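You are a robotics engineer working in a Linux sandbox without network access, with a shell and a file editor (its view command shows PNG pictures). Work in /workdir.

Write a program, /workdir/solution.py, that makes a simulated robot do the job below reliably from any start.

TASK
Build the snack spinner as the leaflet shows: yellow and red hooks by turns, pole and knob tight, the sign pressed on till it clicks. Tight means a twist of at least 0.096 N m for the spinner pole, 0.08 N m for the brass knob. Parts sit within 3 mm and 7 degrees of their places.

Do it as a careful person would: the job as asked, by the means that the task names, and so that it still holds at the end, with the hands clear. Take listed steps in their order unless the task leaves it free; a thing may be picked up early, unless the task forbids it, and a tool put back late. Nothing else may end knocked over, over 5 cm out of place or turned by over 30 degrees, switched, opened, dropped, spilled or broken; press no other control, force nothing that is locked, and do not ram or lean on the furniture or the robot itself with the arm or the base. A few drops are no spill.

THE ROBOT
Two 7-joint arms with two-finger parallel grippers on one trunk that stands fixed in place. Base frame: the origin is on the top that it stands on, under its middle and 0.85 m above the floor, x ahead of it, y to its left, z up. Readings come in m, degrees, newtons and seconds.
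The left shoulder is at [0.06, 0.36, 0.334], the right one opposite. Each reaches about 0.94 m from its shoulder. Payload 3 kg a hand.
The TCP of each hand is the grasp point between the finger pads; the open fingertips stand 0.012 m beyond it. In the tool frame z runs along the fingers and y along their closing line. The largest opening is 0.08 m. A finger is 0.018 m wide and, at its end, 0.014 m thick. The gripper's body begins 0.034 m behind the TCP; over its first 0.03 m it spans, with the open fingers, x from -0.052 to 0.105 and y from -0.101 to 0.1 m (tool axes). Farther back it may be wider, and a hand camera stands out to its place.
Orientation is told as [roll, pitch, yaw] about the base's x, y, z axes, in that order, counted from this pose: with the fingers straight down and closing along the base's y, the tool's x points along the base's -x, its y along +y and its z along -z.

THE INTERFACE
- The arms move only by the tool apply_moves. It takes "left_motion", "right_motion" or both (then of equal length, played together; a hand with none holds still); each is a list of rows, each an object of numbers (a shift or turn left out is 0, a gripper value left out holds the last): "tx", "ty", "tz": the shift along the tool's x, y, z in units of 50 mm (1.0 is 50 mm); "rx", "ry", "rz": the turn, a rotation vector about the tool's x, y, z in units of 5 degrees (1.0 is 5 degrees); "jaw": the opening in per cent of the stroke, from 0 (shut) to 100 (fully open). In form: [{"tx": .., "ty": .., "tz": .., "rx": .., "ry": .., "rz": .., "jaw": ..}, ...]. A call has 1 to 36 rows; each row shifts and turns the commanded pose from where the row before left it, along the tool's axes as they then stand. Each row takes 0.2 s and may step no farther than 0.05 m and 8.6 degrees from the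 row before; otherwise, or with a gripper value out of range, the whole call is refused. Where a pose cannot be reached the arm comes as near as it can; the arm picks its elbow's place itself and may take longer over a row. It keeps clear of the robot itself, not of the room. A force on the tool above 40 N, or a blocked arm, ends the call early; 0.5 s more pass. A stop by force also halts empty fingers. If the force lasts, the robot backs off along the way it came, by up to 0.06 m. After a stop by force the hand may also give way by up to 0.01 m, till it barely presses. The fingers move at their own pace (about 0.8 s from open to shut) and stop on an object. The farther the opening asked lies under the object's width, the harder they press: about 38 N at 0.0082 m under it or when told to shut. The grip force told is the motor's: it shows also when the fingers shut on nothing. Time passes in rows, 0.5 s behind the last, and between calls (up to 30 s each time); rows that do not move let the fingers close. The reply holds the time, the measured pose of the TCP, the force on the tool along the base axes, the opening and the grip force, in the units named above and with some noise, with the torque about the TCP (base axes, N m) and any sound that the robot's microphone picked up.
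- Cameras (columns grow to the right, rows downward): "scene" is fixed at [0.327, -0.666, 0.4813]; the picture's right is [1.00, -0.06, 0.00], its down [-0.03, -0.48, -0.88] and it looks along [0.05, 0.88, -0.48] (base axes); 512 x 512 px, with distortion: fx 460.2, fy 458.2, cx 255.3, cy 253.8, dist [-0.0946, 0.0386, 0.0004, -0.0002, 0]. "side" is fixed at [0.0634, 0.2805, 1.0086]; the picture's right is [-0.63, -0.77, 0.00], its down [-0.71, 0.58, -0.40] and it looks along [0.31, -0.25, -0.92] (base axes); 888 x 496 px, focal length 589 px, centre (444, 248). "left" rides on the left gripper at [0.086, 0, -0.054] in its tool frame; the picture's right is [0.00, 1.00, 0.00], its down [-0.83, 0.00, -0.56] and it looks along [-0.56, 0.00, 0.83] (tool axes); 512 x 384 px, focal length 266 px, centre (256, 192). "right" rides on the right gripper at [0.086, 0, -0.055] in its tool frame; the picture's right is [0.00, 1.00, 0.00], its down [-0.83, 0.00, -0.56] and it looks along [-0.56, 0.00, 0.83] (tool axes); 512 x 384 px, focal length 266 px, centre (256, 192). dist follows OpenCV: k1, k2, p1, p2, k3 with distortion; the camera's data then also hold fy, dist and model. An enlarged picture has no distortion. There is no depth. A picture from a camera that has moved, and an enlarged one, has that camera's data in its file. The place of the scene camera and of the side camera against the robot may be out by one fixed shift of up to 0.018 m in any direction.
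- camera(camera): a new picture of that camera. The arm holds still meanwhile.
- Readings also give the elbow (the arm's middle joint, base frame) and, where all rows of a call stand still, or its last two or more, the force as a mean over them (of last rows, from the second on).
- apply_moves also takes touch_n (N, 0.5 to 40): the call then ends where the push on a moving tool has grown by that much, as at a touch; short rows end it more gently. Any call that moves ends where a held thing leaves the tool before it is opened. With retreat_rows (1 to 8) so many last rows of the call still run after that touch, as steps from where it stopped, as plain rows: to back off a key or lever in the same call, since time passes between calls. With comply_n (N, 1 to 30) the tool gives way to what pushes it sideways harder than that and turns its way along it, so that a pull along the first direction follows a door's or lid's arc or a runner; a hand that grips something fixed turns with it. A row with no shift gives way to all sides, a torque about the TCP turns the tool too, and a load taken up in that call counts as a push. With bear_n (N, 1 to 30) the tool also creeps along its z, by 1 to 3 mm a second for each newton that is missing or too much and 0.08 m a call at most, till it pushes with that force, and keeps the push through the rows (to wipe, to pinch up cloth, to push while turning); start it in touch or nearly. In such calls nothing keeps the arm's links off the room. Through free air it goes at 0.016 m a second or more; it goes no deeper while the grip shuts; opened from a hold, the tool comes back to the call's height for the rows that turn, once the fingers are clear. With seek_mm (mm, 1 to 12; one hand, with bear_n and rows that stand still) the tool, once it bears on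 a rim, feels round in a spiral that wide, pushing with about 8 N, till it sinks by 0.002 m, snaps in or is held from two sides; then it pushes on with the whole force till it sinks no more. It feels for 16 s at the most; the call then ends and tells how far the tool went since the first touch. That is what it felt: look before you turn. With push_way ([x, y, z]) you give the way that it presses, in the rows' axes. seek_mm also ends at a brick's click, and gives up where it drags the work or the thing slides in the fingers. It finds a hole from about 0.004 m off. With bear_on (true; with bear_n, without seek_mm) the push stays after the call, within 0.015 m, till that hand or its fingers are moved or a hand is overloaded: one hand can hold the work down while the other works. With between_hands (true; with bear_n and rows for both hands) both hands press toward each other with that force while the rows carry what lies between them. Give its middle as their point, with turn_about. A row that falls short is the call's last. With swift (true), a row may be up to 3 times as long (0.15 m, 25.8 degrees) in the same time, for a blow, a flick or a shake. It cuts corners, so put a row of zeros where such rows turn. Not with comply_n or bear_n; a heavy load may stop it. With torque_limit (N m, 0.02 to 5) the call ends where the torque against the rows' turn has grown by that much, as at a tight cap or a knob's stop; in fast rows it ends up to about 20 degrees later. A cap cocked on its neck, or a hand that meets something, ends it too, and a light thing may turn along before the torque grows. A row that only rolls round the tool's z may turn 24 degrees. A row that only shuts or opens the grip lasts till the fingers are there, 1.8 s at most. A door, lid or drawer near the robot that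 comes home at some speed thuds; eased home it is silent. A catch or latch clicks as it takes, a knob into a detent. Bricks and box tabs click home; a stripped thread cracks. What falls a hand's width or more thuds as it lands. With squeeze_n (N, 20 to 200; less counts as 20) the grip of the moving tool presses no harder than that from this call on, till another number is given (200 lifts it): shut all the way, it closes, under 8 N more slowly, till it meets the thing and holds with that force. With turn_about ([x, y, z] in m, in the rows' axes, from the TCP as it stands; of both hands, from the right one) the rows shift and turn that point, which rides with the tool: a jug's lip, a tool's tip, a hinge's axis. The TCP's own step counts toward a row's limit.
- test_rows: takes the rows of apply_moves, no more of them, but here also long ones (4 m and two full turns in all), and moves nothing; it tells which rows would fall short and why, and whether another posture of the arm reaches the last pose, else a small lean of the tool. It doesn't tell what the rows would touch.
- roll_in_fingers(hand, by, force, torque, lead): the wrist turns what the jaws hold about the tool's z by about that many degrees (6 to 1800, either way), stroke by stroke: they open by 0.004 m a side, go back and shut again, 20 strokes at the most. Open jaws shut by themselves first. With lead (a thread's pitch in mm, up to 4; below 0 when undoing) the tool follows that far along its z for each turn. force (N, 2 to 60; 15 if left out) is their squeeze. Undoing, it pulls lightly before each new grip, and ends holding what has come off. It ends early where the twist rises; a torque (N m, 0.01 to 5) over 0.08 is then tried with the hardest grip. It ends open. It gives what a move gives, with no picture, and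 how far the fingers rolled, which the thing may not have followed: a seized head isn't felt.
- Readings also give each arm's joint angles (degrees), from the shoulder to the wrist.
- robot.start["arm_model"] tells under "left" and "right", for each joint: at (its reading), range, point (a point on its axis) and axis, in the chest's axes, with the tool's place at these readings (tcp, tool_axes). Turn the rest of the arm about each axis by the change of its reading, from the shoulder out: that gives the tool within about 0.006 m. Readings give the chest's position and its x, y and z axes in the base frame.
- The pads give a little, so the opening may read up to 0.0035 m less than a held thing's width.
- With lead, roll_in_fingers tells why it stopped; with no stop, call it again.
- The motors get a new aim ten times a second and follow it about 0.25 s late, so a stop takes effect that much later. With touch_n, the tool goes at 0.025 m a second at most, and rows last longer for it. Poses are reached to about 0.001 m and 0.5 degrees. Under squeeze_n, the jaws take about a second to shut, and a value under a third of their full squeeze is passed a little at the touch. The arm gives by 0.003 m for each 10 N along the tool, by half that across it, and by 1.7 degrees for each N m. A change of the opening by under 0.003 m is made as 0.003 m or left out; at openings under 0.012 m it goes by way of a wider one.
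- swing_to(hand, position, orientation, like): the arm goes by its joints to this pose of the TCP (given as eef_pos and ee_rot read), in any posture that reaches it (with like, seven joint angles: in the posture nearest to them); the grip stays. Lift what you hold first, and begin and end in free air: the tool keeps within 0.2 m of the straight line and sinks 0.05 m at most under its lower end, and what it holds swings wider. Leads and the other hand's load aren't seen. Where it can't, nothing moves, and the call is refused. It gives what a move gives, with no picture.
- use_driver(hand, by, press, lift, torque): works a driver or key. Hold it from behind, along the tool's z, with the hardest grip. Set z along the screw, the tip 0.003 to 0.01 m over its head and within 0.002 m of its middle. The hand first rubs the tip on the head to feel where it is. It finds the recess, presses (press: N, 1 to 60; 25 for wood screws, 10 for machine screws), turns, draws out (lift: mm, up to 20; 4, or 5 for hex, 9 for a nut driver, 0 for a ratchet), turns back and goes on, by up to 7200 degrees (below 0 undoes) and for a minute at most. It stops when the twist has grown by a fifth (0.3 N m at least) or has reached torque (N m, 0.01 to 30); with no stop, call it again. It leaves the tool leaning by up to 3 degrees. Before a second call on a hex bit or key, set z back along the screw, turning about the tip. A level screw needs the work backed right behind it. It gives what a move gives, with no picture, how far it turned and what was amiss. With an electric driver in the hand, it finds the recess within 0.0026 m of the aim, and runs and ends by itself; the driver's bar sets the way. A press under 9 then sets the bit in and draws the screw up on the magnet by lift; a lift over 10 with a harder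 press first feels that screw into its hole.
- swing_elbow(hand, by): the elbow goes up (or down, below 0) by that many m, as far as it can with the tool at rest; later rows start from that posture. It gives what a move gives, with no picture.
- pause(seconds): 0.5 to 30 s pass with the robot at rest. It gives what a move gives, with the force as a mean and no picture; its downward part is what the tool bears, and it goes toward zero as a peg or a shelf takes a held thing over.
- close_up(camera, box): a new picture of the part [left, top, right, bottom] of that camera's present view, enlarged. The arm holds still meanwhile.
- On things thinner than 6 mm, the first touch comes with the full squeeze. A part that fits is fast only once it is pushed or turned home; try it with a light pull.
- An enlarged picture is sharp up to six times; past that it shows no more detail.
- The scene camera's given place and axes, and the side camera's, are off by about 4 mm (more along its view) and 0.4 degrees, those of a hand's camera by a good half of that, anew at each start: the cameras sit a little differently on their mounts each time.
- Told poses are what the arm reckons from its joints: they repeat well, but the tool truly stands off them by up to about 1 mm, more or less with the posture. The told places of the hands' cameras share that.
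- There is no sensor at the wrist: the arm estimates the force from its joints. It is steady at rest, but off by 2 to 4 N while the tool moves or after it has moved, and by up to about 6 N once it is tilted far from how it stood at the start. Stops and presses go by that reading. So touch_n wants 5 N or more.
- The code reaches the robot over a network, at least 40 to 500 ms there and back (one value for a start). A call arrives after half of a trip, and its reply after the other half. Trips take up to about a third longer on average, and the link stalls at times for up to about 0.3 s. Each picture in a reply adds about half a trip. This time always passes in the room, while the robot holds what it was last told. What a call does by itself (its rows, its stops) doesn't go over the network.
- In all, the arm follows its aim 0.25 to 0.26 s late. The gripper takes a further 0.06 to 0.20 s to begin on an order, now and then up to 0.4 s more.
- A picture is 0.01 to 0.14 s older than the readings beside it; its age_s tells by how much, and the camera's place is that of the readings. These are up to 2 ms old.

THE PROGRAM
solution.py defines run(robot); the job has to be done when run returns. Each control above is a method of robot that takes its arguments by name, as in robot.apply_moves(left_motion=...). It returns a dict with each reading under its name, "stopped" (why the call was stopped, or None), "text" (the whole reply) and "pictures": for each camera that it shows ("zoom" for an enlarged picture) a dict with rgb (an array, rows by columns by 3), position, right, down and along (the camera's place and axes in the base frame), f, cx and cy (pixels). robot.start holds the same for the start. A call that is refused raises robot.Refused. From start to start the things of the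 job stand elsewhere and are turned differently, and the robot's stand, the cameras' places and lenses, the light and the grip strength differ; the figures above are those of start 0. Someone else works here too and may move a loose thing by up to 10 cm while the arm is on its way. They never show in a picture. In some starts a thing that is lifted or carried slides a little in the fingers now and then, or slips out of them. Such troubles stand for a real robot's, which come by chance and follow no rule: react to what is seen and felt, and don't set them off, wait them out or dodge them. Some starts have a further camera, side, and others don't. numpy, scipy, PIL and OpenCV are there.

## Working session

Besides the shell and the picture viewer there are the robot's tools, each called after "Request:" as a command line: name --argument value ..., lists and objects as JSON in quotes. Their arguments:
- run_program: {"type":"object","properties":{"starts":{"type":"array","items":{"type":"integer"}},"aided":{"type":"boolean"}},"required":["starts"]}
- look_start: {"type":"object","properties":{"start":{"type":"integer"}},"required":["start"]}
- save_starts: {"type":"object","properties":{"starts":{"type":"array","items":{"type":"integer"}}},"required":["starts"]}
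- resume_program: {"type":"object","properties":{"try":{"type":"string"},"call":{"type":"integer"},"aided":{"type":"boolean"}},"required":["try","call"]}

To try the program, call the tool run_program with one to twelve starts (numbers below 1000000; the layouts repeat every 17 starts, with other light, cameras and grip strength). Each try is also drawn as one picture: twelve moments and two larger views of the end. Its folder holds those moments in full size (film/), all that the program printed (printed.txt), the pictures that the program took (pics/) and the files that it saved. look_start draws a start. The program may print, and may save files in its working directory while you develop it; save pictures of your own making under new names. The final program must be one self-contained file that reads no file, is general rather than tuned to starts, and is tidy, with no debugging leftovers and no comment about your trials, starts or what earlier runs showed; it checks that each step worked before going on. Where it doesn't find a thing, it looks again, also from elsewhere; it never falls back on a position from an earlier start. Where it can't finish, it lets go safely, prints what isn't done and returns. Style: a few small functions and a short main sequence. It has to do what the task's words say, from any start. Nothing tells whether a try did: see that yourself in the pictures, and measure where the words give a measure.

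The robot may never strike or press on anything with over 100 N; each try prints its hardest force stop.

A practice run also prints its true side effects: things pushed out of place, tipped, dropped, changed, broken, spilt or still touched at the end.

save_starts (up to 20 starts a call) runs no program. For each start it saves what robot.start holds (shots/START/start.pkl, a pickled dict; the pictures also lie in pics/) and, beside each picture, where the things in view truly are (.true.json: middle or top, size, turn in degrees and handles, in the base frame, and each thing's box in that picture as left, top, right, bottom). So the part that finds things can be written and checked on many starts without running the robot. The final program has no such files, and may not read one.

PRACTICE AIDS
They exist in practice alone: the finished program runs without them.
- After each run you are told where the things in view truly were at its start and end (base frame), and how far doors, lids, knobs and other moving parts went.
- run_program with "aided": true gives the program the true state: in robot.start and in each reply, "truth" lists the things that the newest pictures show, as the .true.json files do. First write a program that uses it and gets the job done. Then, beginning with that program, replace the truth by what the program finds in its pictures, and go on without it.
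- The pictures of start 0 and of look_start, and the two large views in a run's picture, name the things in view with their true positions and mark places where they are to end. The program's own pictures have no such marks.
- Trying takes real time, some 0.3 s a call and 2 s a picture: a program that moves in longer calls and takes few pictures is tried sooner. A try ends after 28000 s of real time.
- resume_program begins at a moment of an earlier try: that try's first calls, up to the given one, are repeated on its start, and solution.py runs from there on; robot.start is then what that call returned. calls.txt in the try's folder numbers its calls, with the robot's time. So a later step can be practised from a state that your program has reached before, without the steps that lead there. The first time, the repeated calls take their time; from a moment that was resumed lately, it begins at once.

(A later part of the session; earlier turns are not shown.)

```bash
cd /workdir && wc -l src/* solution.py && cat mk.sh && cat src/a_geom.py src/b_arm.py
```

```text
    95 src/a_geom.py
   355 src/b_arm.py
   240 src/c_view.py
   192 src/d2_find.py
    65 src/d_parts.py
   438 src/e_job.py
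    47 src/z_dbg.py
  1450 solution.py
  2882 total
# usage: sh mk.sh [checkpoint|-] [last step] [extra files]
cd /workdir; R=${1:--}; L=${2:-99}; [ $# -gt 1 ] && shift 2 || shift $#
cat src/a_geom.py src/b_arm.py src/c_view.py src/d_parts.py src/d2_find.py src/e_job.py src/z_dbg.py main.py "$@" > solution.py
if [ "$R" = - ]; then echo "RESUME, LAST = None, $L" >> solution.py; else echo "RESUME, LAST = '/workdir/$R', $L" >> solution.py; fi
python3 -m pyflakes solution.py 2>/dev/null
import itertools
import re

import cv2
import numpy as np
from scipy.spatial.transform import Rotation

inv, norm = np.linalg.inv, np.linalg.norm
X, Y, Z = 0, 1, 2
MM = 0.001
RANDOM = np.random.default_rng(0)


class Trouble(Exception):
    """A step did not work out."""


# ---------------------------------------------------------------- poses and solids

def shift(x=0.0, y=0.0, z=0.0):
    T = np.eye(4)
    T[:3, 3] = x, y, z
    return T


def turn(axis, degrees):
    """A turn about a coordinate axis; an array of angles gives a stack of poses."""
    a = np.radians(degrees)
    i, j = (axis + 1) % 3, (axis + 2) % 3
    T = np.zeros(np.shape(a) + (4, 4)) + np.eye(4)
    T[..., i, i] = T[..., j, j] = np.cos(a)
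    T[..., j, i], T[..., i, j] = np.sin(a), -np.sin(a)
    return T


def pose(position, rotvec=(0, 0, 0)):
    T = shift(*position)
    T[:3, :3] = Rotation.from_rotvec(rotvec).as_matrix()
    return T


def rotvec_of(T):
    return Rotation.from_matrix(T[:3, :3]).as_rotvec()


def carry(T, points):
    """Points moved by a pose, or by each of a stack of poses."""
    return np.asarray(points) @ np.swapaxes(T[..., :3, :3], -1, -2) + T[..., None, :3, 3]


def unit(v):
    return v / (norm(v, axis=-1, keepdims=True) + 1e-12)


def heading(v):
    return np.degrees(np.arctan2(v[1], v[0]))


def angle_between(a, b):
    return np.degrees(np.arccos(np.clip(unit(a) @ unit(b), -1, 1)))


def box(xs, ys, zs, at=np.eye(4)):
    low, high = np.array([xs, ys, zs], float).T
    return at @ shift(*(low + high) / 2), (high - low) / 2, False


def bar(xs, ys, zs, at=np.eye(4)):
    """A box given in millimetres."""
    return box(*np.array([xs, ys, zs]) * MM, at)


def rod(radius, z0, z1, at=np.eye(4)):
    """A cylinder along z, given in millimetres."""
    return at @ shift(z=(z0 + z1) / 2 * MM), np.array([radius, radius, (z1 - z0) / 2]) * MM, True


def placed(T, solids):
    return [(T @ at, half, is_round) for at, half, is_round in solids]


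def gaps_to(balls, solids):
    """The gap between a set of balls (x, y, z, radius) and each of the solids."""
    at, half, is_round = map(np.array, zip(*solids))
    back = inv(at)[:, :3].astype(np.float32)
    centres = balls[..., :3].astype(np.float32)
    x, y, z = (abs(centres @ back[:, k, :3].T + back[:, k, 3]) for k in (X, Y, Z))
    sides = [p - h for p, h in zip((np.where(is_round, np.hypot(x, y), x), y, z), half.T.astype(np.float32))]
    sides[Y] = np.where(is_round, sides[X], sides[Y])
    x, y, z = (np.maximum(side, 0) for side in sides)
    outside = np.sqrt(x * x + y * y * ~is_round + z * z)
    return (outside + np.minimum(np.maximum.reduce(sides), 0) - balls[..., 3:]).min(-2)


DOWN = turn(Y, 180)  # the tool with its fingers straight down


# ---------------------------------------------------------------- the arms

UPPER_ARM, FOREARM, WRIST = np.array([[0.0825, 0, 0.316], [-0.0825, 0, 0.384], [-0.088, 0, 0.207]])
CAMERA = shift(0.086, 0, -0.0545) @ turn(Y, -34.15) @ turn(Z, 90)  # x right, y down, z ahead

# Balls (x, y, z, radius) that wrap each link, with some room to spare.
COLUMN_BALLS = [(0, 0, z, 0.094) for z in np.linspace(-0.33, -0.05, 8)] + [(0, 0.06, 0, 0.08), (0, -0.06, 0, 0.08)]
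UPPER_BALLS = [(0, 0, 0.08, 0.08), (0, 0, 0.16, 0.075), (0.03, 0, 0.24, 0.075),
               (0.0825, 0.05, 0.316, 0.075), (0.0825, -0.05, 0.316, 0.075)]
FORE_BALLS = [(-0.07, 0, 0.07, 0.075), (-0.0825, 0, 0.14, 0.075), (-0.0825, 0, 0.22, 0.085), (-0.0825, 0, 0.3, 0.085)]
BULGE_BALLS = [(0, -0.08, -0.08, 0.04)]
WRIST_BALLS = [(0, 0.04, 0, 0.065), (0, -0.04, 0, 0.065), (-0.088, 0, -0.03, 0.06)]
HAND_BALLS = ([(0, y, z, 0.026) for y in np.linspace(-0.082, 0.082, 9) for z in (-0.055, -0.083)]
              + [(-0.039, 0, z, 0.022) for z in (-0.06, -0.08)] + [(0.09, 0, -0.071, 0.026), (0.055, 0, -0.085, 0.015)]
              + [(0, 0, z, 0.052) for z in (-0.14, -0.18, -0.22)] + [(0.05, 0.05, -0.125, 0.03), (0.05, -0.05, -0.125, 0.03)])

FINGER_EDGES = [((8.79, 8.79), (9.47, 9.47), (-5, 8)), ((-7, 7), (8.35, 8.35), (-5.6, -5.6)), ((8.79, 8.79), (14.35, 14.35), (-5, 8)),
                ((8.79, 8.79), (3, 7), (-5.6, -5.6)), ((-8.79, -8.79), (1.5, 6), (-5.6, -5.6))]  # in mm from the middle of a pad
PARKED = np.array([0, -60, 0, 125, 0, 85, -45.0])
LOW_THINGS = box((0, 1), (-1, 1), (0, 0.035))  # whatever may lie on the table


def finger_balls(opening):
    tips = [(x, s * (opening / 2 + y), 0.009, 0.003) for s in (-1, 1) for x in (-0.006, 0.006) for y in (0.003, 0.011)]
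    return tips + [(0, s * (opening / 2 + y), z, r) for s in (-1, 1) for y, z, r in ((0.007, 0, 0.01), (0.016, -0.02, 0.014))]


def hand_solids(opening):
    """The fingers and the palm, as far as they may hide things from a camera."""
    solids = [box((-0.021, 0.021), (-0.102, 0.102), (-0.1, -0.034))]
    for side in turn(Z, [0, 180]) @ shift(y=opening / 2):
        solids += [box((-0.0095, 0.0095), (0, 0.0145), (-0.007, 0.0125), side),
                   box((-0.011, 0.011), (0.006, 0.027), (-0.035, -0.006), side)]
    return solids


def balls_around(solids):
    """Balls strung along the longest side of each solid."""
    balls = []
    for at, half, _ in solids:
        long, radius = half.argmax(), np.sort(half)[1]
        reach = half[long] - radius
        for s in np.linspace(-reach, reach, int(2 * reach / 0.02) + 2):
            balls.append((*(at[:3, 3] + s * at[:3, long]), radius))
    return balls


def moved_balls(T, balls):
    balls = np.asarray(balls, float)
    centres = carry(T, balls[:, :3])
    return np.concatenate([centres, np.broadcast_to(balls[:, 3:], centres.shape[:-1] + (1,))], -1)


def ball_gap(a, b):
    """Least gap between two sets of balls, for each posture."""
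    squares = (a[..., :, None, :3] ** 2).sum(-1) + (b[..., None, :, :3] ** 2).sum(-1) - 2 * a[..., :3] @ np.swapaxes(b[..., :3], -1, -2)
    return (np.sqrt(abs(squares)) - a[..., :, None, 3] - b[..., None, :, 3]).min((-1, -2))


def crowding(gaps, wanted):
    """A cost for gaps that are narrower than wanted; it is prohibitive where there is no gap."""
    return (np.maximum(0, 1 - gaps / wanted) ** 2).sum(-1) + 99 * (gaps.min(-1) <= 0)


class Arm:
    """One arm: its readings, kinematics, path planning and camera."""

    def __init__(self, cell, name):
        model = cell.readings["arm_model"][name]
        self.cell, self.robot, self.name = cell, cell.robot, name
        self.base = shift(*np.add(model["point"][0], cell.readings["chest position"]))
        self.sign = np.sign(model["axis"][0][2])
        self.low, self.high = np.array(model["range"], float).T
        self.first_picture, self.camera_error = cell.readings["pictures"][name], np.eye(4)
        self.held, self.grip, self.source = None, None, None  # the part carried, its pose in the tool frame and where it was taken
        self.shunned = []  # postures in which the arm got blocked

    def read(self, key):
        return np.array(self.cell.readings[f"{self.name}_{key}"], float)

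    @property
    def joints(self):
        return self.read("joint angles")

    @property
    def tool(self):
        roll, pitch, yaw = self.read("ee_rot")
        return shift(*self.read("eef_pos")) @ turn(Z, yaw) @ turn(Y, pitch) @ turn(X, roll) @ DOWN

    @property
    def push(self):
        """The upward force on the tool."""
        return self.read("ft_force")[Z]

    @property
    def load(self):
        return placed(self.grip, self.held.shape.solids) if self.held else []

    @property
    def other(self):
        return next(arm for arm in self.cell.arms if arm is not self)

    def links(self, q):
        """Poses of the upper arm, the forearm, the wrist and the tool."""
        a, b, c, d, e, f, g = np.moveaxis(q, -1, 0)
        upper = self.base @ turn(Z, self.sign * a) @ turn(Y, b) @ turn(Z, self.sign * c)
        fore = upper @ shift(*UPPER_ARM) @ turn(Y, d)
        wrist = fore @ shift(*FOREARM) @ turn(Z, self.sign * e) @ turn(Y, f)
        return upper, fore, wrist, wrist @ shift(*WRIST) @ turn(Z, self.sign * g)

    def postures(self, tool, step=8.0):
        """All postures that put the tool there, one for every few degrees of the last joint."""
        q7 = np.tile(np.arange(self.low[6], self.high[6], step), 2)
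        wrist = inv(self.base) @ tool @ turn(Z, -self.sign * q7) @ shift(*-WRIST)
        span, a, b = wrist[:, :3, 3], norm(UPPER_ARM), norm(FOREARM)
        with np.errstate(invalid="ignore"):
            q4 = np.degrees(np.arccos(((span ** 2).sum(1) - a * a - b * b) / (2 * a * b))) + angle_between(UPPER_ARM, FOREARM)
            in_fore = turn(Y, -q4)[:, :3, :3] @ UPPER_ARM + FOREARM
            in_wrist = np.einsum("nij,ni->nj", wrist[:, :3, :3], span)
            q5 = np.degrees(np.arcsin(-in_wrist[:, 1] / in_fore[:, 0]))
        q5[len(q5) // 2:] = 180 - q5[len(q5) // 2:]
        q6 = np.degrees(np.arctan2(in_fore[:, 0] * np.cos(np.radians(q5)), in_fore[:, 2]) - np.arctan2(in_wrist[:, 0], in_wrist[:, 2]))
        upper = wrist @ turn(Y, -q6) @ turn(Z, -q5) @ turn(Y, -q4)
        q1, q3 = np.degrees([np.arctan2(upper[:, 1, 2], upper[:, 0, 2]), np.arctan2(upper[:, 2, 1], -upper[:, 2, 0])])
        q2 = np.degrees(np.arccos(np.clip(upper[:, 2, 2], -1, 1)))
        q = np.c_[self.sign * q1, q2, self.sign * q3, q4, self.sign * q5, q6, q7]
        q = np.r_[q, q * [1, -1, 1, 1, 1, 1, 1] + [180, 0, 180, 0, 0, 0, 0]]
        middle = (self.low + self.high) / 2
        q = (q - middle + 180) % 360 - 180 + middle
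        return q[self.slack(q) > 4]

    def slack(self, q):
        """Degrees left to the nearest joint limit."""
        return np.minimum(q - self.low, self.high - q).min(-1)

    def balls(self, q, fingers):
        upper, fore, wrist, tool = self.links(q)
        column = self.base @ turn(Z, self.sign * q[..., 0])
        frames = column, upper, fore, wrist @ turn(Y, -q[..., 5]), wrist, tool
        return list(map(moved_balls, frames, (COLUMN_BALLS, UPPER_BALLS, FORE_BALLS, BULGE_BALLS, WRIST_BALLS, HAND_BALLS + fingers)))

    def fingers(self):
        """Balls that wrap the fingers and what they carry."""
        return finger_balls(self.read("width")) + balls_around(self.load)

    def clearance(self, q, fingers, solids, alone=False):
        """How far these postures keep from each solid, from the arm itself and from the other arm."""
        column, upper, fore, bulge, wrist, hand = self.balls(q, fingers)
        moving = np.concatenate([upper, fore, bulge, wrist, hand], -2)
        other = self.other.balls(self.other.joints, self.other.fingers())
        gaps = [ball_gap(hand, np.concatenate([column, upper], -2)) - 0.01, ball_gap(wrist, column) + 0.01, ball_gap(bulge, column) - 0.012,
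                ball_gap(hand, fore[..., :3, :]) + 0.02, ball_gap(moving, other[0] if alone else np.concatenate(other)) - 0.01]
        return np.concatenate([gaps_to(moving, solids), np.stack(gaps, -1)], -1)

    def ease(self, q):
        """A cost that is low for an open posture with the elbow up."""
        elbow = self.links(q)[1][..., :3, 3]
        twisted = (((q - (self.low + self.high) / 2) * [1 / 200, 0, 1 / 150, 0, 1 / 120, 0, 1 / 300]) ** 2).sum(-1)
        shunned = sum(3 * np.exp(-(norm(q - blocked, axis=-1) / 50) ** 2) for blocked in self.shunned)
        return 3 * (0.66 - elbow[..., 2]) + 0.6 * np.maximum(0, 1 - self.slack(q) / 20) + twisted + shunned

    def choose(self, ways, costs=None, fingers=None, solids=None, alone=False, enough=3):
        """The ways that the arm can follow, best first, each as (cost, index, first posture).

        A way is a list of tool poses with short straight moves between them.
        """
        fingers, solids = fingers or self.fingers(), solids or self.cell.obstacles()
        costs = np.zeros(len(ways)) if costs is None else np.array(costs, float)
        hand_costs = np.zeros(len(ways))
        for i, way in enumerate(ways):
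            steps = np.array([way[0]] + [T for a, b in itertools.pairwise(way) for T in list(between(a, b, 3))[1:]])
            hand_gaps = gaps_to(moved_balls(steps, HAND_BALLS), solids).min(0)
            finger_gaps = gaps_to(moved_balls(steps, fingers), solids).min(0)
            hand_costs[i] = crowding(hand_gaps - 0.003, 0.03) + crowding(finger_gaps, 0.008)
        costs, found = costs + hand_costs, []
        for i in np.argsort(costs, kind="stable"):
            if costs[i] > 50 or (len(found) >= enough and costs[i] + 1 > sorted(found)[enough - 1][0]):
                break
            q = self.postures(ways[i][0])
            first = q = q[np.argsort(self.ease(q))[:14]]
            cost = np.zeros(len(q))
            for k, tool in enumerate(ways[i] if len(q) else ()):
                if k:
                    ahead = np.r_[self.postures(tool), [q[0] + 360]]
                    apart = abs(ahead[None] - q[:, None]).max(-1)
                    q, cost = ahead[apart.argmin(1)], cost + 99 * (apart.min(1) > 40)
                gaps = self.clearance(q, [], solids, alone)
                cost = np.maximum(cost, self.ease(q) + crowding(gaps, 0.03))
            cost += costs[i] + norm(first - self.joints, axis=1) / 600
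            if len(cost) and cost.min() < 50:
                found.append((cost.min(), i, first[cost.argmin()]))
        return sorted(found, key=lambda f: f[0])

    def route(self, goal):
        """Postures that lead to the goal through free air: two random trees, joined and shortened."""
        fingers, solids = self.fingers(), self.cell.obstacles() + [LOW_THINGS]
        ends = np.array([self.joints, goal])
        end_gaps = self.clearance(ends, fingers, solids)

        def free(a, b):
            q = np.linspace(a, b, int(abs(b - a).max() / 2.5) + 2)
            near_ends = end_gaps - 0.002 + 0.0004 * norm(q[:, None] - ends, axis=-1)[..., None]
            return (self.clearance(q, fingers, solids) > np.minimum(margin, near_ends.min(1))).all()

        trees, margin = [[[ends[0]]], [[goal]]], 0.025
        path = list(ends) if free(*ends) else None
        for k in range(1200):
            if path:
                break
            margin = max(0.01, 0.025 - k / 20000)
            mine, theirs = trees[k % 2], trees[1 - k % 2]
            aim = ends[0] + RANDOM.random() * (goal - ends[0]) + RANDOM.normal(0, 15 + k / 20, 7)
            aim = np.clip(aim, self.low + 6, self.high - 6)
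            branch = min(mine, key=lambda b: norm(b[-1] - aim))
            aim = branch[-1] + (aim - branch[-1]) * min(1, RANDOM.uniform(10, 60) / norm(aim - branch[-1]))
            if free(branch[-1], aim):
                mine.append(branch + [aim])
                meet = min(theirs, key=lambda b: norm(b[-1] - aim))
                if free(aim, meet[-1]):
                    path = (mine[-1] + meet[::-1])[::-1 if k % 2 else 1]
        if not path:
            return None
        short = [0]
        while short[-1] < len(path) - 1:
            short.append(next(j for j in range(len(path) - 1, short[-1], -1) if j == short[-1] + 1 or free(path[short[-1]], path[j])))
        return [q for a, b in itertools.pairwise(short)
                for q in np.linspace(path[a], path[b], int(abs(path[b] - path[a])[:6].max() / 50) + 2)[1:]]

    def call(self, control, **arguments):
        self.cell.readings.update(getattr(self.robot, control)(**arguments))
        self.cell.sounds += re.findall(r"heard: *(\w+)", self.cell.readings["text"])
        if "blocked" in str(self.cell.readings["stopped"]):
            self.shunned.append(self.joints); debug("   blocked", self.name, self.joints)
        if self.held and self.read("width") < 0.003:
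            lost, self.held = self.held, None
            raise Trouble(f"the {lost.name} slipped out of the fingers")
        return self.cell.readings["stopped"]

    def swing(self, goal):
        """Go to a posture through free air; tell whether the arm got there."""
        for _ in range(3):
            path = self.route(goal)
            if path is None:
                return False
            if all(self.hop(q) for q in path):
                return True
        return False

    def hop(self, q, halvings=2):
        """Go to a nearby posture by the joints or, where the robot declines that, by rows."""
        T = self.links(q)[3]
        angles = Rotation.from_matrix((T @ DOWN)[:3, :3]).as_euler("xyz", degrees=True)
        try:
            stopped = self.call("swing_to", hand=self.name, position=T[:3, 3].tolist(), orientation=angles.tolist(), like=q.tolist())
        except self.robot.Refused:
            if halvings and abs(q - self.joints).max() > 25:
                return self.hop((q + self.joints) / 2, halvings - 1) and self.hop(q, halvings - 1)
            debug("   by rows", self.name, self.joints.round(), q.round())
            stopped = self.follow(self.links(np.linspace(self.joints, q, 25)[1:])[3])
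        if stopped:
            raise Trouble(f"the {self.name} arm was stopped on its way: {stopped}")
        return abs(self.joints - q).max() < 20 and norm((self.tool - T)[:3, 3]) < 0.01

    def go(self, ways, costs=None, **limits):
        """Swing to the start of the best of these ways and tell which it was."""
        for _, i, q in self.choose(ways, costs, **limits)[:4]:
            if self.swing(q):
                return i
        raise Trouble(f"the {self.name} arm finds no way to where it is needed")

    def rows(self, rows, **options):
        return self.call("apply_moves", **{f"{self.name}_motion": rows}, **options)

    def follow(self, poses, **options):
        """Go through these poses, a row for each; tell why the move stopped early, if it did."""
        steps = [inv(a) @ b for a, b in itertools.pairwise([self.tool, *poses])]
        rows = [np.r_[T[:3, 3] / 0.05, np.degrees(rotvec_of(T)) / 5].tolist() for T in steps]
        return self.rows([dict(zip(("tx", "ty", "tz", "rx", "ry", "rz"), row)) for row in rows], **options)

    def move(self, tool, step=0.01, **options):
        """Go straight to a pose, by rows of at most that step."""
        change = inv(self.tool) @ tool
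        count = min(36, int(max(norm(change[:3, 3]) / step, norm(rotvec_of(change)) / 0.12)) + 1)
        return self.follow(list(between(self.tool, tool, count))[1:], **options)

    def settle(self, tool):
        """Go to a pose in free air and take out what the arm falls short by."""
        for _ in range(4):
            error = inv(self.tool) @ tool
            if norm(error[:3, 3]) < 0.0004 and norm(rotvec_of(error)) < 0.005:
                break
            if self.move(tool):
                raise Trouble(f"the {self.name} hand was stopped: {self.cell.readings['stopped']}")

    def feel(self, tool, force=6):
        """Go slowly to a pose, but stop at a touch; tell how far the tool is short of it."""
        for _ in range(4):
            before = self.tool
            if not self.move(tool, 0.003, touch_n=force) or norm((self.tool - before)[:3, 3]) < 0.0015:
                break
        return norm((tool - self.tool)[:3, 3])

    def roll(self, degrees, lead=0.0, **options):
        """Turn about the tool's z, following a thread of that lead."""
        count = int(abs(degrees) / 40) + 6
        if self.rows([{"rz": degrees / count / 5, "tz": degrees / count / 360 * lead / 0.05}] * count, **options):
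            raise Trouble(f"the {self.name} hand was stopped: {self.cell.readings['stopped']}")

    def view_from(self, tool):
        """What the hand's camera would take in with the tool at that pose."""
        screens = placed(tool, hand_solids(self.read("width")) + self.load)
        return View(self.first_picture, tool @ CAMERA @ self.camera_error, screens)

    def picture(self, point=None, radius=None, with_load=True):
        """A picture from the hand's camera; with a point, enlarged so that it just shows that radius round it."""
        if point is None:
            reply = self.robot.camera(camera=self.name)
        else:
            whole = self.view_from(self.tool)
            half = whole.size / 2 * np.clip(whole.f * radius / carry(inv(whole.eye), [point])[0, Z] / (whole.size[1] / 2), 1 / 6, 1)
            corner = np.clip(whole.project(point) - half, 0, whole.size - 2 * half).astype(int)
            reply = self.robot.close_up(camera=self.name, box=[int(v) for v in (*corner, *(corner + 2 * half))])
        picture = next(iter(reply["pictures"].values()))
        screens = [s for arm in self.cell.arms for s in placed(arm.tool, hand_solids(arm.read("width")) + arm.load * with_load)]
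        return View(picture, told_eye(picture) @ self.camera_error, screens)

    def calibrate(self):
        """Find how the camera sits on its mount, from the edges of the open fingers."""
        edges = Shape([], [bar(xs, np.sort(side * np.add(ys, 40)), zs) for xs, ys, zs in FINGER_EDGES for side in (-1, 1)])
        self.camera_error, tool = np.eye(4), self.tool
        views = [self.picture(point, 0.018) for point in carry(tool, [(0.005, 0.047, 0), (0.005, -0.047, 0)])]
        for view in views:
            view.screens = []
        poses = tool @ CAMERA @ grid((0.007, 0.007, 0.01), (0.001, 0.001, 0.002)) @ inv(CAMERA)
        starts = likeliest(poses, support(edges, tool, views, poses, 4), 6, [edges.low, edges.high], 0.001)
        T, quality = max((fit(edges, T, views, (0.004, 0.004, 0.004, 0.2, 0.2, 0.2), prior=tool) for T in starts), key=lambda found: found[1])
        self.camera_error = inv(views[0].eye) @ tool @ inv(T) @ views[0].eye
        debug("cal", self.name, quality, self.camera_error[:3, 3] * 1000, np.degrees(rotvec_of(self.camera_error)))
        return quality > 0.5

    def park(self):
        if abs(self.joints - PARKED).max() > 10:
            self.swing(PARKED)

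    def jaws(self, opening, squeeze=200):
        self.rows([{"jaw": float(np.clip(opening / 0.08 * 100, 0, 100))}], squeeze_n=squeeze)
        return float(self.read("width"))


def between(a, b, count):
    """Evenly spaced poses from a to b, both included."""
    change = inv(a) @ b
    return (a @ pose(change[:3, 3] * s, rotvec_of(change) * s) for s in np.linspace(0, 1, count + 1))
```

```bash
cd /workdir && cat src/e_job.py
```

```text
# ---------------------------------------------------------------- handling

GIVE = 0.0003  # how far the arm gives for each newton
OPEN_BY = 0.014  # how much wider than a part the fingers open
FEEL_ROUND = sorted(grid((0.0026, 0.0013, 0), 0.0013)[:, :2, 3], key=lambda p: norm(p * [1, 2.1]))  # along and across the camera's view
STROKE = turn(Z, [-30, -60, -90, -120])
TIGHT, TWIST_NOISE = 0.096, 0.06  # in N m: the twist wanted, and the scatter of one reading of it
STANDING = (0.003, 0.003, 0.0005, 0.4, 0.4, 5)  # the play of a part that stands level on something


def above(T, height):
    return shift(z=height) @ T


def differ(a, b, distance, degrees):
    change = inv(a) @ b
    return norm(change[:3, 3]) > distance or np.degrees(norm(rotvec_of(change))) > degrees


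def locate(part, views, guesses, screens, reach, yaws=(0,)):
    """Find the part anew near one of the guesses, each a pose with its play. A level stand is preferred."""
    found = [(*best_fit(part.shape, T, views, (grid(reach, 0.001)[:, None] @ T @ turn(Z, yaws)).reshape(-1, 4, 4), play, screens), play)
             for T, play in guesses]
    T, quality, _ = max(found, key=lambda f: f[1] + 0.07 * (f[2] is STANDING))
    D = inv(part.pose) @ T; debug("  locate", part.name, np.array([f[1] for f in found]), T[:3, 3] * 1000, D[:3, 3] * 1000, np.degrees(rotvec_of(D)).round(1)); keep("%s %.2f" % (part.name, quality), views, part.shape, T)
    if quality < 0.22:
        part.base = part.place = None
        raise Trouble(f"the {part.name} is not where it was")
    part.pose = T


def locate_spinner(cell, views, but=None, yaw=30, reach=0.008):
    spinner = cell.spinner(but)
    if not cell.hub.base or but is cell.hub:
        yaw = 0.001
    try:
        locate(spinner, views, [(spinner.pose, (0.003, 0.003, 0.0007, 0.1, 0.1, yaw))], but.solids if but else [], (reach, reach, 0), np.arange(-yaw, yaw, 3))
    finally:
        cell.foot.pose = spinner.pose


def levelled(part):
    return shift(*carry(part.pose, [part.mark])[0]) @ turn(Z, heading(part.pose[:3, X])) @ shift(*-part.mark)


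def rested(cell, part, T, eye=(0.3, 0.1, 9)):
    """That pose of the part, drawn along the line of sight until it just stands on the table or a board."""
    points = carry(T, [point for point in part.shape.points if point[Z] > -0.0001])  # without a hook's peg
    ground = np.zeros(len(points))
    for at, half, _ in (board.solids[0] for board in (cell.part_board, cell.hook_board)):
        ground[(abs(carry(inv(at), points)) < half - 0.004)[:, :2].all(1)] = at[Z, 3] + half[Z]
    sunk, sight = (ground - points[:, Z]).max(), eye - T[:3, 3]
    return shift(*sight / sight[Z] * sunk) @ T if sunk > -0.006 else T


def likely_pose(cell, part):
    """The part's pose, with a slight tilt and a small error of height taken out."""
    return rested(cell, part, levelled(part) if part.pose[Z, Z] > 0.98 else part.pose)


def look_closely(cell, part, views, reach):
    """Find the part anew, standing level or as it was thought to lie."""
    guesses = [] if part.base else [(part.pose, part.play)]
    if part.pose[Z, Z] > 0.7:
        guesses.append((rested(cell, part, levelled(part)), STANDING))
    locate(part, views, guesses, cell.screens([part]), (reach, reach, 0), np.arange(-10, 11) if len(part.spins) < 3 else (0,))
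    part.pose = rested(cell, part, part.pose, views[-1].eye[:3, 3])


def fingers_round(part):
    return finger_balls(part.width) + finger_balls(part.width + OPEN_BY)


def least_cost(options):
    return options[0][0] if options else 99


def way_down(cell, part, seat):
    """Places for the part over its seat: well clear of the spinner, just clear of it, near the rim, and home."""
    clear = cell.spinner().shape.high[Z] - seat[Z, 3] - part.shape.low[Z] + 0.012
    return [shift(z=z) for z in (clear + 0.03, clear, part.depth + 0.008, 0)]


def grip_options(cell, part, holds, seats=(), then=()):
    """Ways to take the part, make these moves with it and set it on one of the seats, as (cost, arm, hold, posture)."""
    def seat_cost(arm, hold):
        ways = [[cell.foot.pose @ seat @ T @ hold for T in stops] for seat in seats]
        return least_cost(arm.choose(ways, None, fingers_round(part), solids, True, 1)) if ways else 0

    moving = [part] + [hook for hook in cell.hooks if len(then) and part in cell.hooks and hook.base is part.base]
    at, solids, options = likely_pose(cell, part), cell.obstacles(moving), []
    stops = way_down(cell, part, seats[0]) if seats else []
    for arm in [arm for arm in cell.arms if not arm.held]:
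        holds_costs = [(hold, cost + seat_cost(arm, hold)) for hold, cost in holds]
        tries = [(spin @ hold, cost) for hold, cost in holds_costs for spin in part.spins]
        ways = [[above(at @ hold, 0.05), at @ hold] + [at @ T @ hold for T in then] for hold, _ in tries]
        costs = [cost + 6 * abs(way[1][Z, Y]) + 0.5 * (arm.name == "left") for way, (_, cost) in zip(ways, tries)]
        options += [(cost, arm, tries[i][0], q) for cost, i, q in arm.choose(ways, costs, fingers_round(part), solids, True)]
    return sorted(options, key=lambda option: option[0])


def hover(cell, part, *plan):
    """Bring a hand over the part, in the best way for what is planned with it."""
    for cost, arm, hold, q in grip_options(cell, part, *plan)[:6]:
        arm.other.park()
        arm.jaws(part.width + OPEN_BY)
        if arm.swing(q):
            debug("grip", part.name, arm.name, cost, "tilt", angle_between((part.pose @ hold)[:3, 2], -np.eye(3)[2]), q.round(), "t", cell.readings["time_s"])
            return arm, hold
    raise Trouble(f"no hand can take the {part.name}")


def reach_for(cell, part, holds, seats=(), then=()):
    """Put the open fingers of a hand round the part."""
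    for _ in range(3):
        planned = part.pose = likely_pose(cell, part)
        arm, hold = hover(cell, part, holds, seats, then)
        middle, radius = part.shape.extent(planned)
        views = [arm.picture(middle, max(radius, 0.05))]
        look_closely(cell, part, views, 0.01)
        if not differ(planned, part.pose, 0.005, 6):
            break
    arm.settle(above(part.pose @ hold, 0.025))
    look_closely(cell, part, views + [arm.picture((part.pose @ hold @ (0, 0, 0.008, 1))[:3], part.width / 2 + 0.022)], 0.002)
    if arm.feel(part.pose @ hold) > 0.002:
        raise Trouble(f"something is in the way at the {part.name}")
    return arm, hold


def take(cell, part, seats):
    """Pick the part up."""
    arm, hold = reach_for(cell, part, part.holds, seats)
    width = arm.jaws(0); say(arm, "shut")
    if abs(width - part.width) > 0.003:
        arm.jaws(part.width + OPEN_BY)
        raise Trouble(f"the fingers missed the {part.name}")
    if part.base is cell.hook_board:  # a hook that is wedged askew in its hole would lift the board
        part.place = part.place @ turn(Z, np.clip(-heading(part.place[:3, X]), -4, 4)); debug("  square", np.degrees(rotvec_of(inv(arm.tool) @ part.pose @ hold)))
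        arm.move(part.pose @ hold)
    arm.held, arm.grip, arm.source = part, inv(hold), part.pose
    part.base = part.place = None
    F0, M0 = arm.read("ft_force"), arm.read("torque")
    arm.move(above(arm.tool, 0.02), 0.005)
    F1, M1 = arm.read("ft_force"), arm.read("torque")
    arm.move(above(arm.tool, 0.03))
    debug("  lift", part.name, arm.name, F0[2], F1[2], arm.push, M1 - M0, arm.read("torque") - M0)
    return arm


def measure_grip(arm):
    """Find how the held part really lies in the fingers."""
    T, shape = arm.tool @ arm.grip, arm.held.shape.moved(arm.grip)
    views = [arm.picture(*arm.held.shape.extent(T), with_load=False), arm.picture(T[:3, 3], 0.025, with_load=False)]
    pitches = np.arange(-12, 12, np.degrees(0.0006 / shape.radius))
    slides = (grid((0.007, 0, 0.009), 0.001)[:, None] @ turn(Y, pitches)).reshape(-1, 4, 4)
    firm = fit(shape, arm.tool, views, (0.0003, 0.0003, 0.0005, 0.5, 0.8, 1))
    slid = best_fit(shape, arm.tool, views, arm.tool @ slides, (0.002, 0.0003, 0.003, 0.5, 3, 1))
    tool, quality = slid if slid[1] > firm[1] + 0.1 else firm
    D = inv(arm.tool) @ tool; debug("  held", arm.held.name, quality, "%.2f/%.2f" % (firm[1], slid[1]), D[:3, 3] * 1000, np.degrees(rotvec_of(D)).round(1)); keep("held %.2f" % quality, views, shape, tool)
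    if quality < 0.2:
        raise Trouble(f"the {arm.held.name} does not show between the fingers")
    arm.grip = inv(arm.tool) @ tool @ arm.grip


def lookouts(cell, arm, seat):
    """Two places for the held part, high and low, from which the camera sees past it to the seat."""
    part, spinner = arm.held, cell.spinner()
    across = np.cross(arm.grip[Y, :3], (0, 0, 1))

    def seen(aside):
        edges = spinner.shape.outline(spinner.pose, arm.view_from(spinner.pose @ seat @ aside @ inv(arm.grip)))
        return np.exp(-norm(edges[:, :3] - above(seat, part.depth)[:3, 3], axis=1) / 0.03).sum()

    return [max((shift(*across * s) @ T for s in np.arange(-0.075, 0.08, 0.025)), key=seen) for T in way_down(cell, part, seat)[:2]]


def line_up(cell, arm, seats, then):
    """Bring the held part just over one of the seats, looking at both on the way; tell which seat it is."""
    def tool(T):
        return cell.foot.pose @ T @ inv(arm.grip)

    part, views = arm.held, []
    straight = way_down(cell, part, seats[0])
    plans = [(seat, first + straight[1:]) for first in (lookouts(cell, arm, seats[0]), straight[:2]) for seat in seats]
    ways = [[tool(seat @ T) for T in [*stops, *then]] for seat, stops in plans]
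    seat, stops = plans[arm.go(ways, np.repeat([0, 5], len(seats)), fingers=fingers_round(part))]
    debug("  at", arm.joints.round(), stops[0][:3, 3] * 1000, stops[1][:3, 3] * 1000, "t", cell.readings["time_s"])
    for k, T in enumerate(stops[:4]):
        if k in (0, 3):
            measure_grip(arm)
        arm.move(tool(seat @ T))
        views.append(arm.picture(above(cell.foot.pose @ seat, part.depth)[:3, 3], 0.04))
        if k in (1, 3):
            locate_spinner(cell, views)
    return seat


def lower(arm, seat):
    """Steer the held part down until it meets something; tell how high over the seat that is."""
    free, depth, log = arm.push, arm.held.depth, []
    while True:
        x, y, height = (arm.tool @ arm.grip - seat)[:3, 3]; log.append((x * 1000, y * 1000, height * 1000, arm.push - free))
        if arm.push - free > 7 or height < -0.005:
            break
        steer = -0.8 * (height > depth - 0.001)
        arm.move(shift(steer * x, steer * y, -0.003 if 0.004 < height < depth - 0.004 else -0.0015) @ arm.tool)
    debug("   ", " ".join("%.1f,%.1f,%.1f(%.0f)" % tuple(e) for e in log[4:-2:3] + log[-2:]))
    arm.move(above(arm.tool, (arm.push - free) * GIVE)); say(arm, "down")
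    return height


def bring(cell, part, seats, then=()):
    """Set the part on one of the seats, which are given in the foot's frame. The fingers stay shut on it."""
    arm = next((arm for arm in cell.arms if arm.held is part), None) or take(cell, part, seats)
    seat = line_up(cell, arm, seats, then)
    across = arm.tool[:3, Y] * [1, 1, 0]
    for a, b in FEEL_ROUND:
        aim = shift(*a * np.cross(across, (0, 0, 1)) + b * across) @ cell.foot.pose @ seat
        if part.depth < 0.006:  # too shallow to judge by sight, so feel first how high the rim is
            aim = above(aim, lower(arm, shift(*0.005 * across) @ aim) - part.depth)
            arm.move(above(arm.tool, 0.007))
        if lower(arm, aim) < max(0.55 * part.depth, part.depth - 0.01):
            arm.held, part.base, part.place = None, cell.foot, seat.copy()
            return arm
        arm.move(above(arm.tool, 0.005))
        measure_grip(arm)
    raise Trouble(f"the {part.name} does not go on to the spinner")


def let_go(arm):
    arm.held = None
    arm.jaws(min(arm.read("width"), 0.06) + OPEN_BY)
    arm.move(above(arm.tool, 0.05))


def check_seat(cell, arm, part):
    """Look whether the part sits where it should."""
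    seat, (middle, radius) = part.place, part.shape.extent(part.pose)
    views = [arm.picture(middle, radius + 0.02), arm.picture(part.pose[:3, 3], 0.035)]
    locate_spinner(cell, views, part)
    locate(part, views, [(part.pose, (0.001, 0.001, 0.01, 0.7, 0.7, 5))], cell.screens([part]), (0.001, 0.001, part.depth))
    away, sight = (part.pose - cell.foot.pose @ seat)[:3, 3], unit((part.pose - views[0].eye)[:3, 3])
    if norm(np.cross(away, sight)) > 0.002 and max(norm(away[:2]), away[Z]) > 0.003:
        raise Trouble(f"the {part.name} is not seated")
    part.place[:3, 3] = seat[:3, 3]


def stroke(arm, part, hold, degrees, lead, squeeze, **options):
    """Turn the part by that much, open the fingers and turn back; tell the twist that was on them."""
    arm.settle(shift(*(part.pose @ hold)[:3, 3]) @ turn(Z, heading(-arm.tool[:3, X])) @ DOWN)
    arm.jaws(0, squeeze)
    arm.roll(degrees, lead, **options)
    loaded = arm.read("torque")[Z]
    arm.jaws(part.width + 0.008)
    twist = loaded - arm.read("torque")[Z]
    arm.roll(-degrees)
    return twist


def screw(arm, part, hold, lead, level, squeeze):
    """Run the part down its thread to that level, then tighten it until the fingers slip on it with enough twist.

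    The last strokes are short and press on the part, so that the foot neither turns nor wanders.
    """
    while part.place[Z, 3] > level + lead / 20:
        stroke(arm, part, hold, 120, lead, 20)
        part.place[Z, 3] -= lead / 3
    part.place[Z, 3], twists = level, []
    for k in range(30):
        twists.append(stroke(arm, part, hold, 24, lead, squeeze + 2 * max(0, k - 6), bear_n=12))
        if any(np.mean(twists[-n:]) > TIGHT + 2.5 * TWIST_NOISE / n ** 0.5 for n in range(4, k + 2)):
            debug("  twists", np.array(twists), arm.cell.sounds)
            return let_go(arm)
    debug("  twists", np.array(twists), arm.cell.sounds)
    raise Trouble(f"the {part.name} does not get tight")


def guide(cell, hooks, moves):
    """Straddle one of the hooks with the fingers and lead it, with what it sits in, through these moves."""
    def then(hook):
        return inv(hook.pose) @ moves[[len(moves) // 2, -1]] @ hook.pose

    hook = min(hooks, key=lambda hook: least_cost(grip_options(cell, hook, hook.holds, then=then(hook))))
    place = hook.place
    arm, _ = reach_for(cell, hook, hook.holds, then=then(hook))
    arm.jaws(hook.width + 0.004)
    arm.follow(moves @ arm.tool); say(arm, "guided")
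    hook.base.pose, hook.place = moves[-1] @ hook.base.pose, place
    let_go(arm)
    return arm


# ---------------------------------------------------------------- the steps

def seats_at(height, yaws=ALL_ROUND):
    return list(turn(Z, yaws) @ shift(z=height * MM))


def fit_pole(cell, pole):
    """Set the pole on the foot's stud, start its thread before letting go, and screw it down."""
    if pole.base:
        arm, _ = reach_for(cell, pole, pole.holds, then=STROKE)
    else:
        arm = bring(cell, pole, seats_at(26.5), STROKE)
        arm.follow([pole.pose @ turn(Z, -a) @ shift(z=-a / 360 * 0.0015) @ inv(pole.pose) @ arm.tool for a in range(8, 121, 8)])
        arm.jaws(pole.width + 0.008)
        arm.roll(-120)
        pole.place[Z, 3] -= 0.0005
    screw(arm, pole, pole.holds[0][0], lead=0.0015, level=0.022, squeeze=60)
    pole.place = shift(z=0.022)
    check_seat(cell, arm, pole)


def put_on(cell, part, seats):
    arm = bring(cell, part, seats)
    let_go(arm)
    check_seat(cell, arm, part)


def fit_knob(cell, knob):
    if not knob.base:
        let_go(bring(cell, knob, seats_at(210)))
    arm, hold = reach_for(cell, knob, grips(2, [0]), then=STROKE)
    screw(arm, knob, hold, lead=0.001, level=0.204, squeeze=20)
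    knob.place = shift(z=0.204)
    check_seat(cell, arm, knob)


def slide_board(cell, board):
    """Where the nearest hook is too close to the robot for a hand, slide its board a little away."""
    hook, home, costs = min(cell.hooks, key=lambda hook: hook.pose[X, 3]), board.pose, {}
    for distance in (0, 0.01, 0.02, 0.03):
        board.pose = shift(distance) @ home
        costs[distance] = least_cost(grip_options(cell, hook, hook.holds)) + 40 * distance + 2 * (distance > 0)
    board.pose, distance = home, min(costs, key=costs.get); debug("slide", np.array(list(costs.values())))
    if distance:
        guide(cell, cell.hooks, np.array([shift(x) for x in np.linspace(0, distance + 0.008, 11)[1:]]))


def hole(cell, k):
    return cell.hub.place @ turn(Z, 60 * k) @ shift(0.019, 0, 0.022) @ turn(Y, 1.5)  # a hook droops a little


def free_holes(cell, hook):
    """The holes that keep the colours by turns."""
    hung = {round(heading(carry(inv(cell.hub.place), [h.place[:3, 3]])[0]) / 60) % 6: h for h in cell.hooks if h.base is cell.foot and h is not hook}
    return [k for k in range(6) if k not in hung and all((k - j) % 2 == (h.name != hook.name) for j, h in hung.items())]


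def turn_hub(cell, hook, seats):
    """Turn the hub, by a hook that hangs on it, until one of the seats is where a hand can put this hook in."""
    hung, home, costs = [h for h in cell.hooks if h.base is cell.foot], cell.foot.pose, {}
    for steps in range(-6, 7) if hung else [0]:
        cell.foot.pose = home @ turn(Z, 30 * steps)
        costs[steps] = least_cost(grip_options(cell, hook, hook.holds, seats)) + 0.3 * abs(steps) + 1.2 * (steps != 0)
    cell.foot.pose, steps = home, min(costs, key=costs.get); debug("hub", np.array(list(costs.values())), steps)
    while steps:
        n = np.clip(steps, -2, 2)
        guide(cell, hung, cell.foot.pose @ turn(Z, np.linspace(0, 30 * n, 13)[1:]) @ inv(cell.foot.pose))
        steps -= n


def hang(cell, hook):
    seats = [hole(cell, k) for k in free_holes(cell, hook)]
    if hook in cell.loose(cell.hooks):
        turn_hub(cell, hook, seats)
    put_on(cell, hook, seats)


def press_sign(cell, sign):
    cell.sounds = []
    arm = bring(cell, sign, seats_at(233.5, heading(cell.hub.place[:3, X]) + np.arange(0, 360, 60)))
    for force in (10, 15, 20, 25, 30):
        if "snap" not in cell.sounds:
            arm.rows([{}] * 5, bear_n=force); say(arm, "bear %d" % force)
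    let_go(arm)
    if "snap" not in cell.sounds:
        raise Trouble("the sign did not click")
    check_seat(cell, arm, sign)


def clear_hands(cell):
    for arm in cell.arms:
        if arm.tool[Z, 3] < 0.33:
            if arm.held:
                arm.move(above(arm.tool, 0.05))
            else:
                let_go(arm)


def recover(cell):
    """Get the hands clear and, if anything has been lost from sight, look round again."""
    clear_hands(cell)
    if any(part.place is None and not cell.is_held(part) for part in cell.parts):
        foot_lost = cell.foot.pose is None
        cell.unseen = UNSEEN[:1]
        if foot_lost:
            arm = survey(cell, [cell.foot])
            locate_spinner(cell, [arm.picture(above(cell.foot.pose, 0.12)[:3, 3], 0.14)], yaw=180, reach=0.004)
        find_parts(cell)
        find_hooks(cell)
        cell.unseen = []


def put_back(cell, arm):
    """Set the held part down where it was taken."""
    place = arm.source @ inv(arm.grip)
    arm.go([[above(place, 0.05)]])
    arm.feel(above(place, -0.002))
    let_go(arm)


def withdraw(cell):
    """End with both hands empty and clear of the work."""
    clear_hands(cell)
    for arm in cell.arms:
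        if arm.held:
            put_back(cell, arm)
        arm.park()


def persist(cell, step, part, *details):
    """Carry out a step, and try again where it goes wrong."""
    for attempt in range(5):
        try:
            if attempt:
                recover(cell)
            return step(cell, part, *details)
        except Trouble as trouble:
            print(f"{part.name}: {trouble}")
    raise Trouble(f"gave up at the {part.name}")


def plan(cell):
    return [(fit_pole, cell.pole), (put_on, cell.ring, seats_at(172)), (put_on, cell.hub, seats_at(180)), (fit_knob, cell.knob),
            (slide_board, cell.hook_board), (lambda cell, _: find_hooks(cell), cell.hook_board), *[(hang, hook) for hook in cell.hooks], (press_sign, cell.sign)]
```

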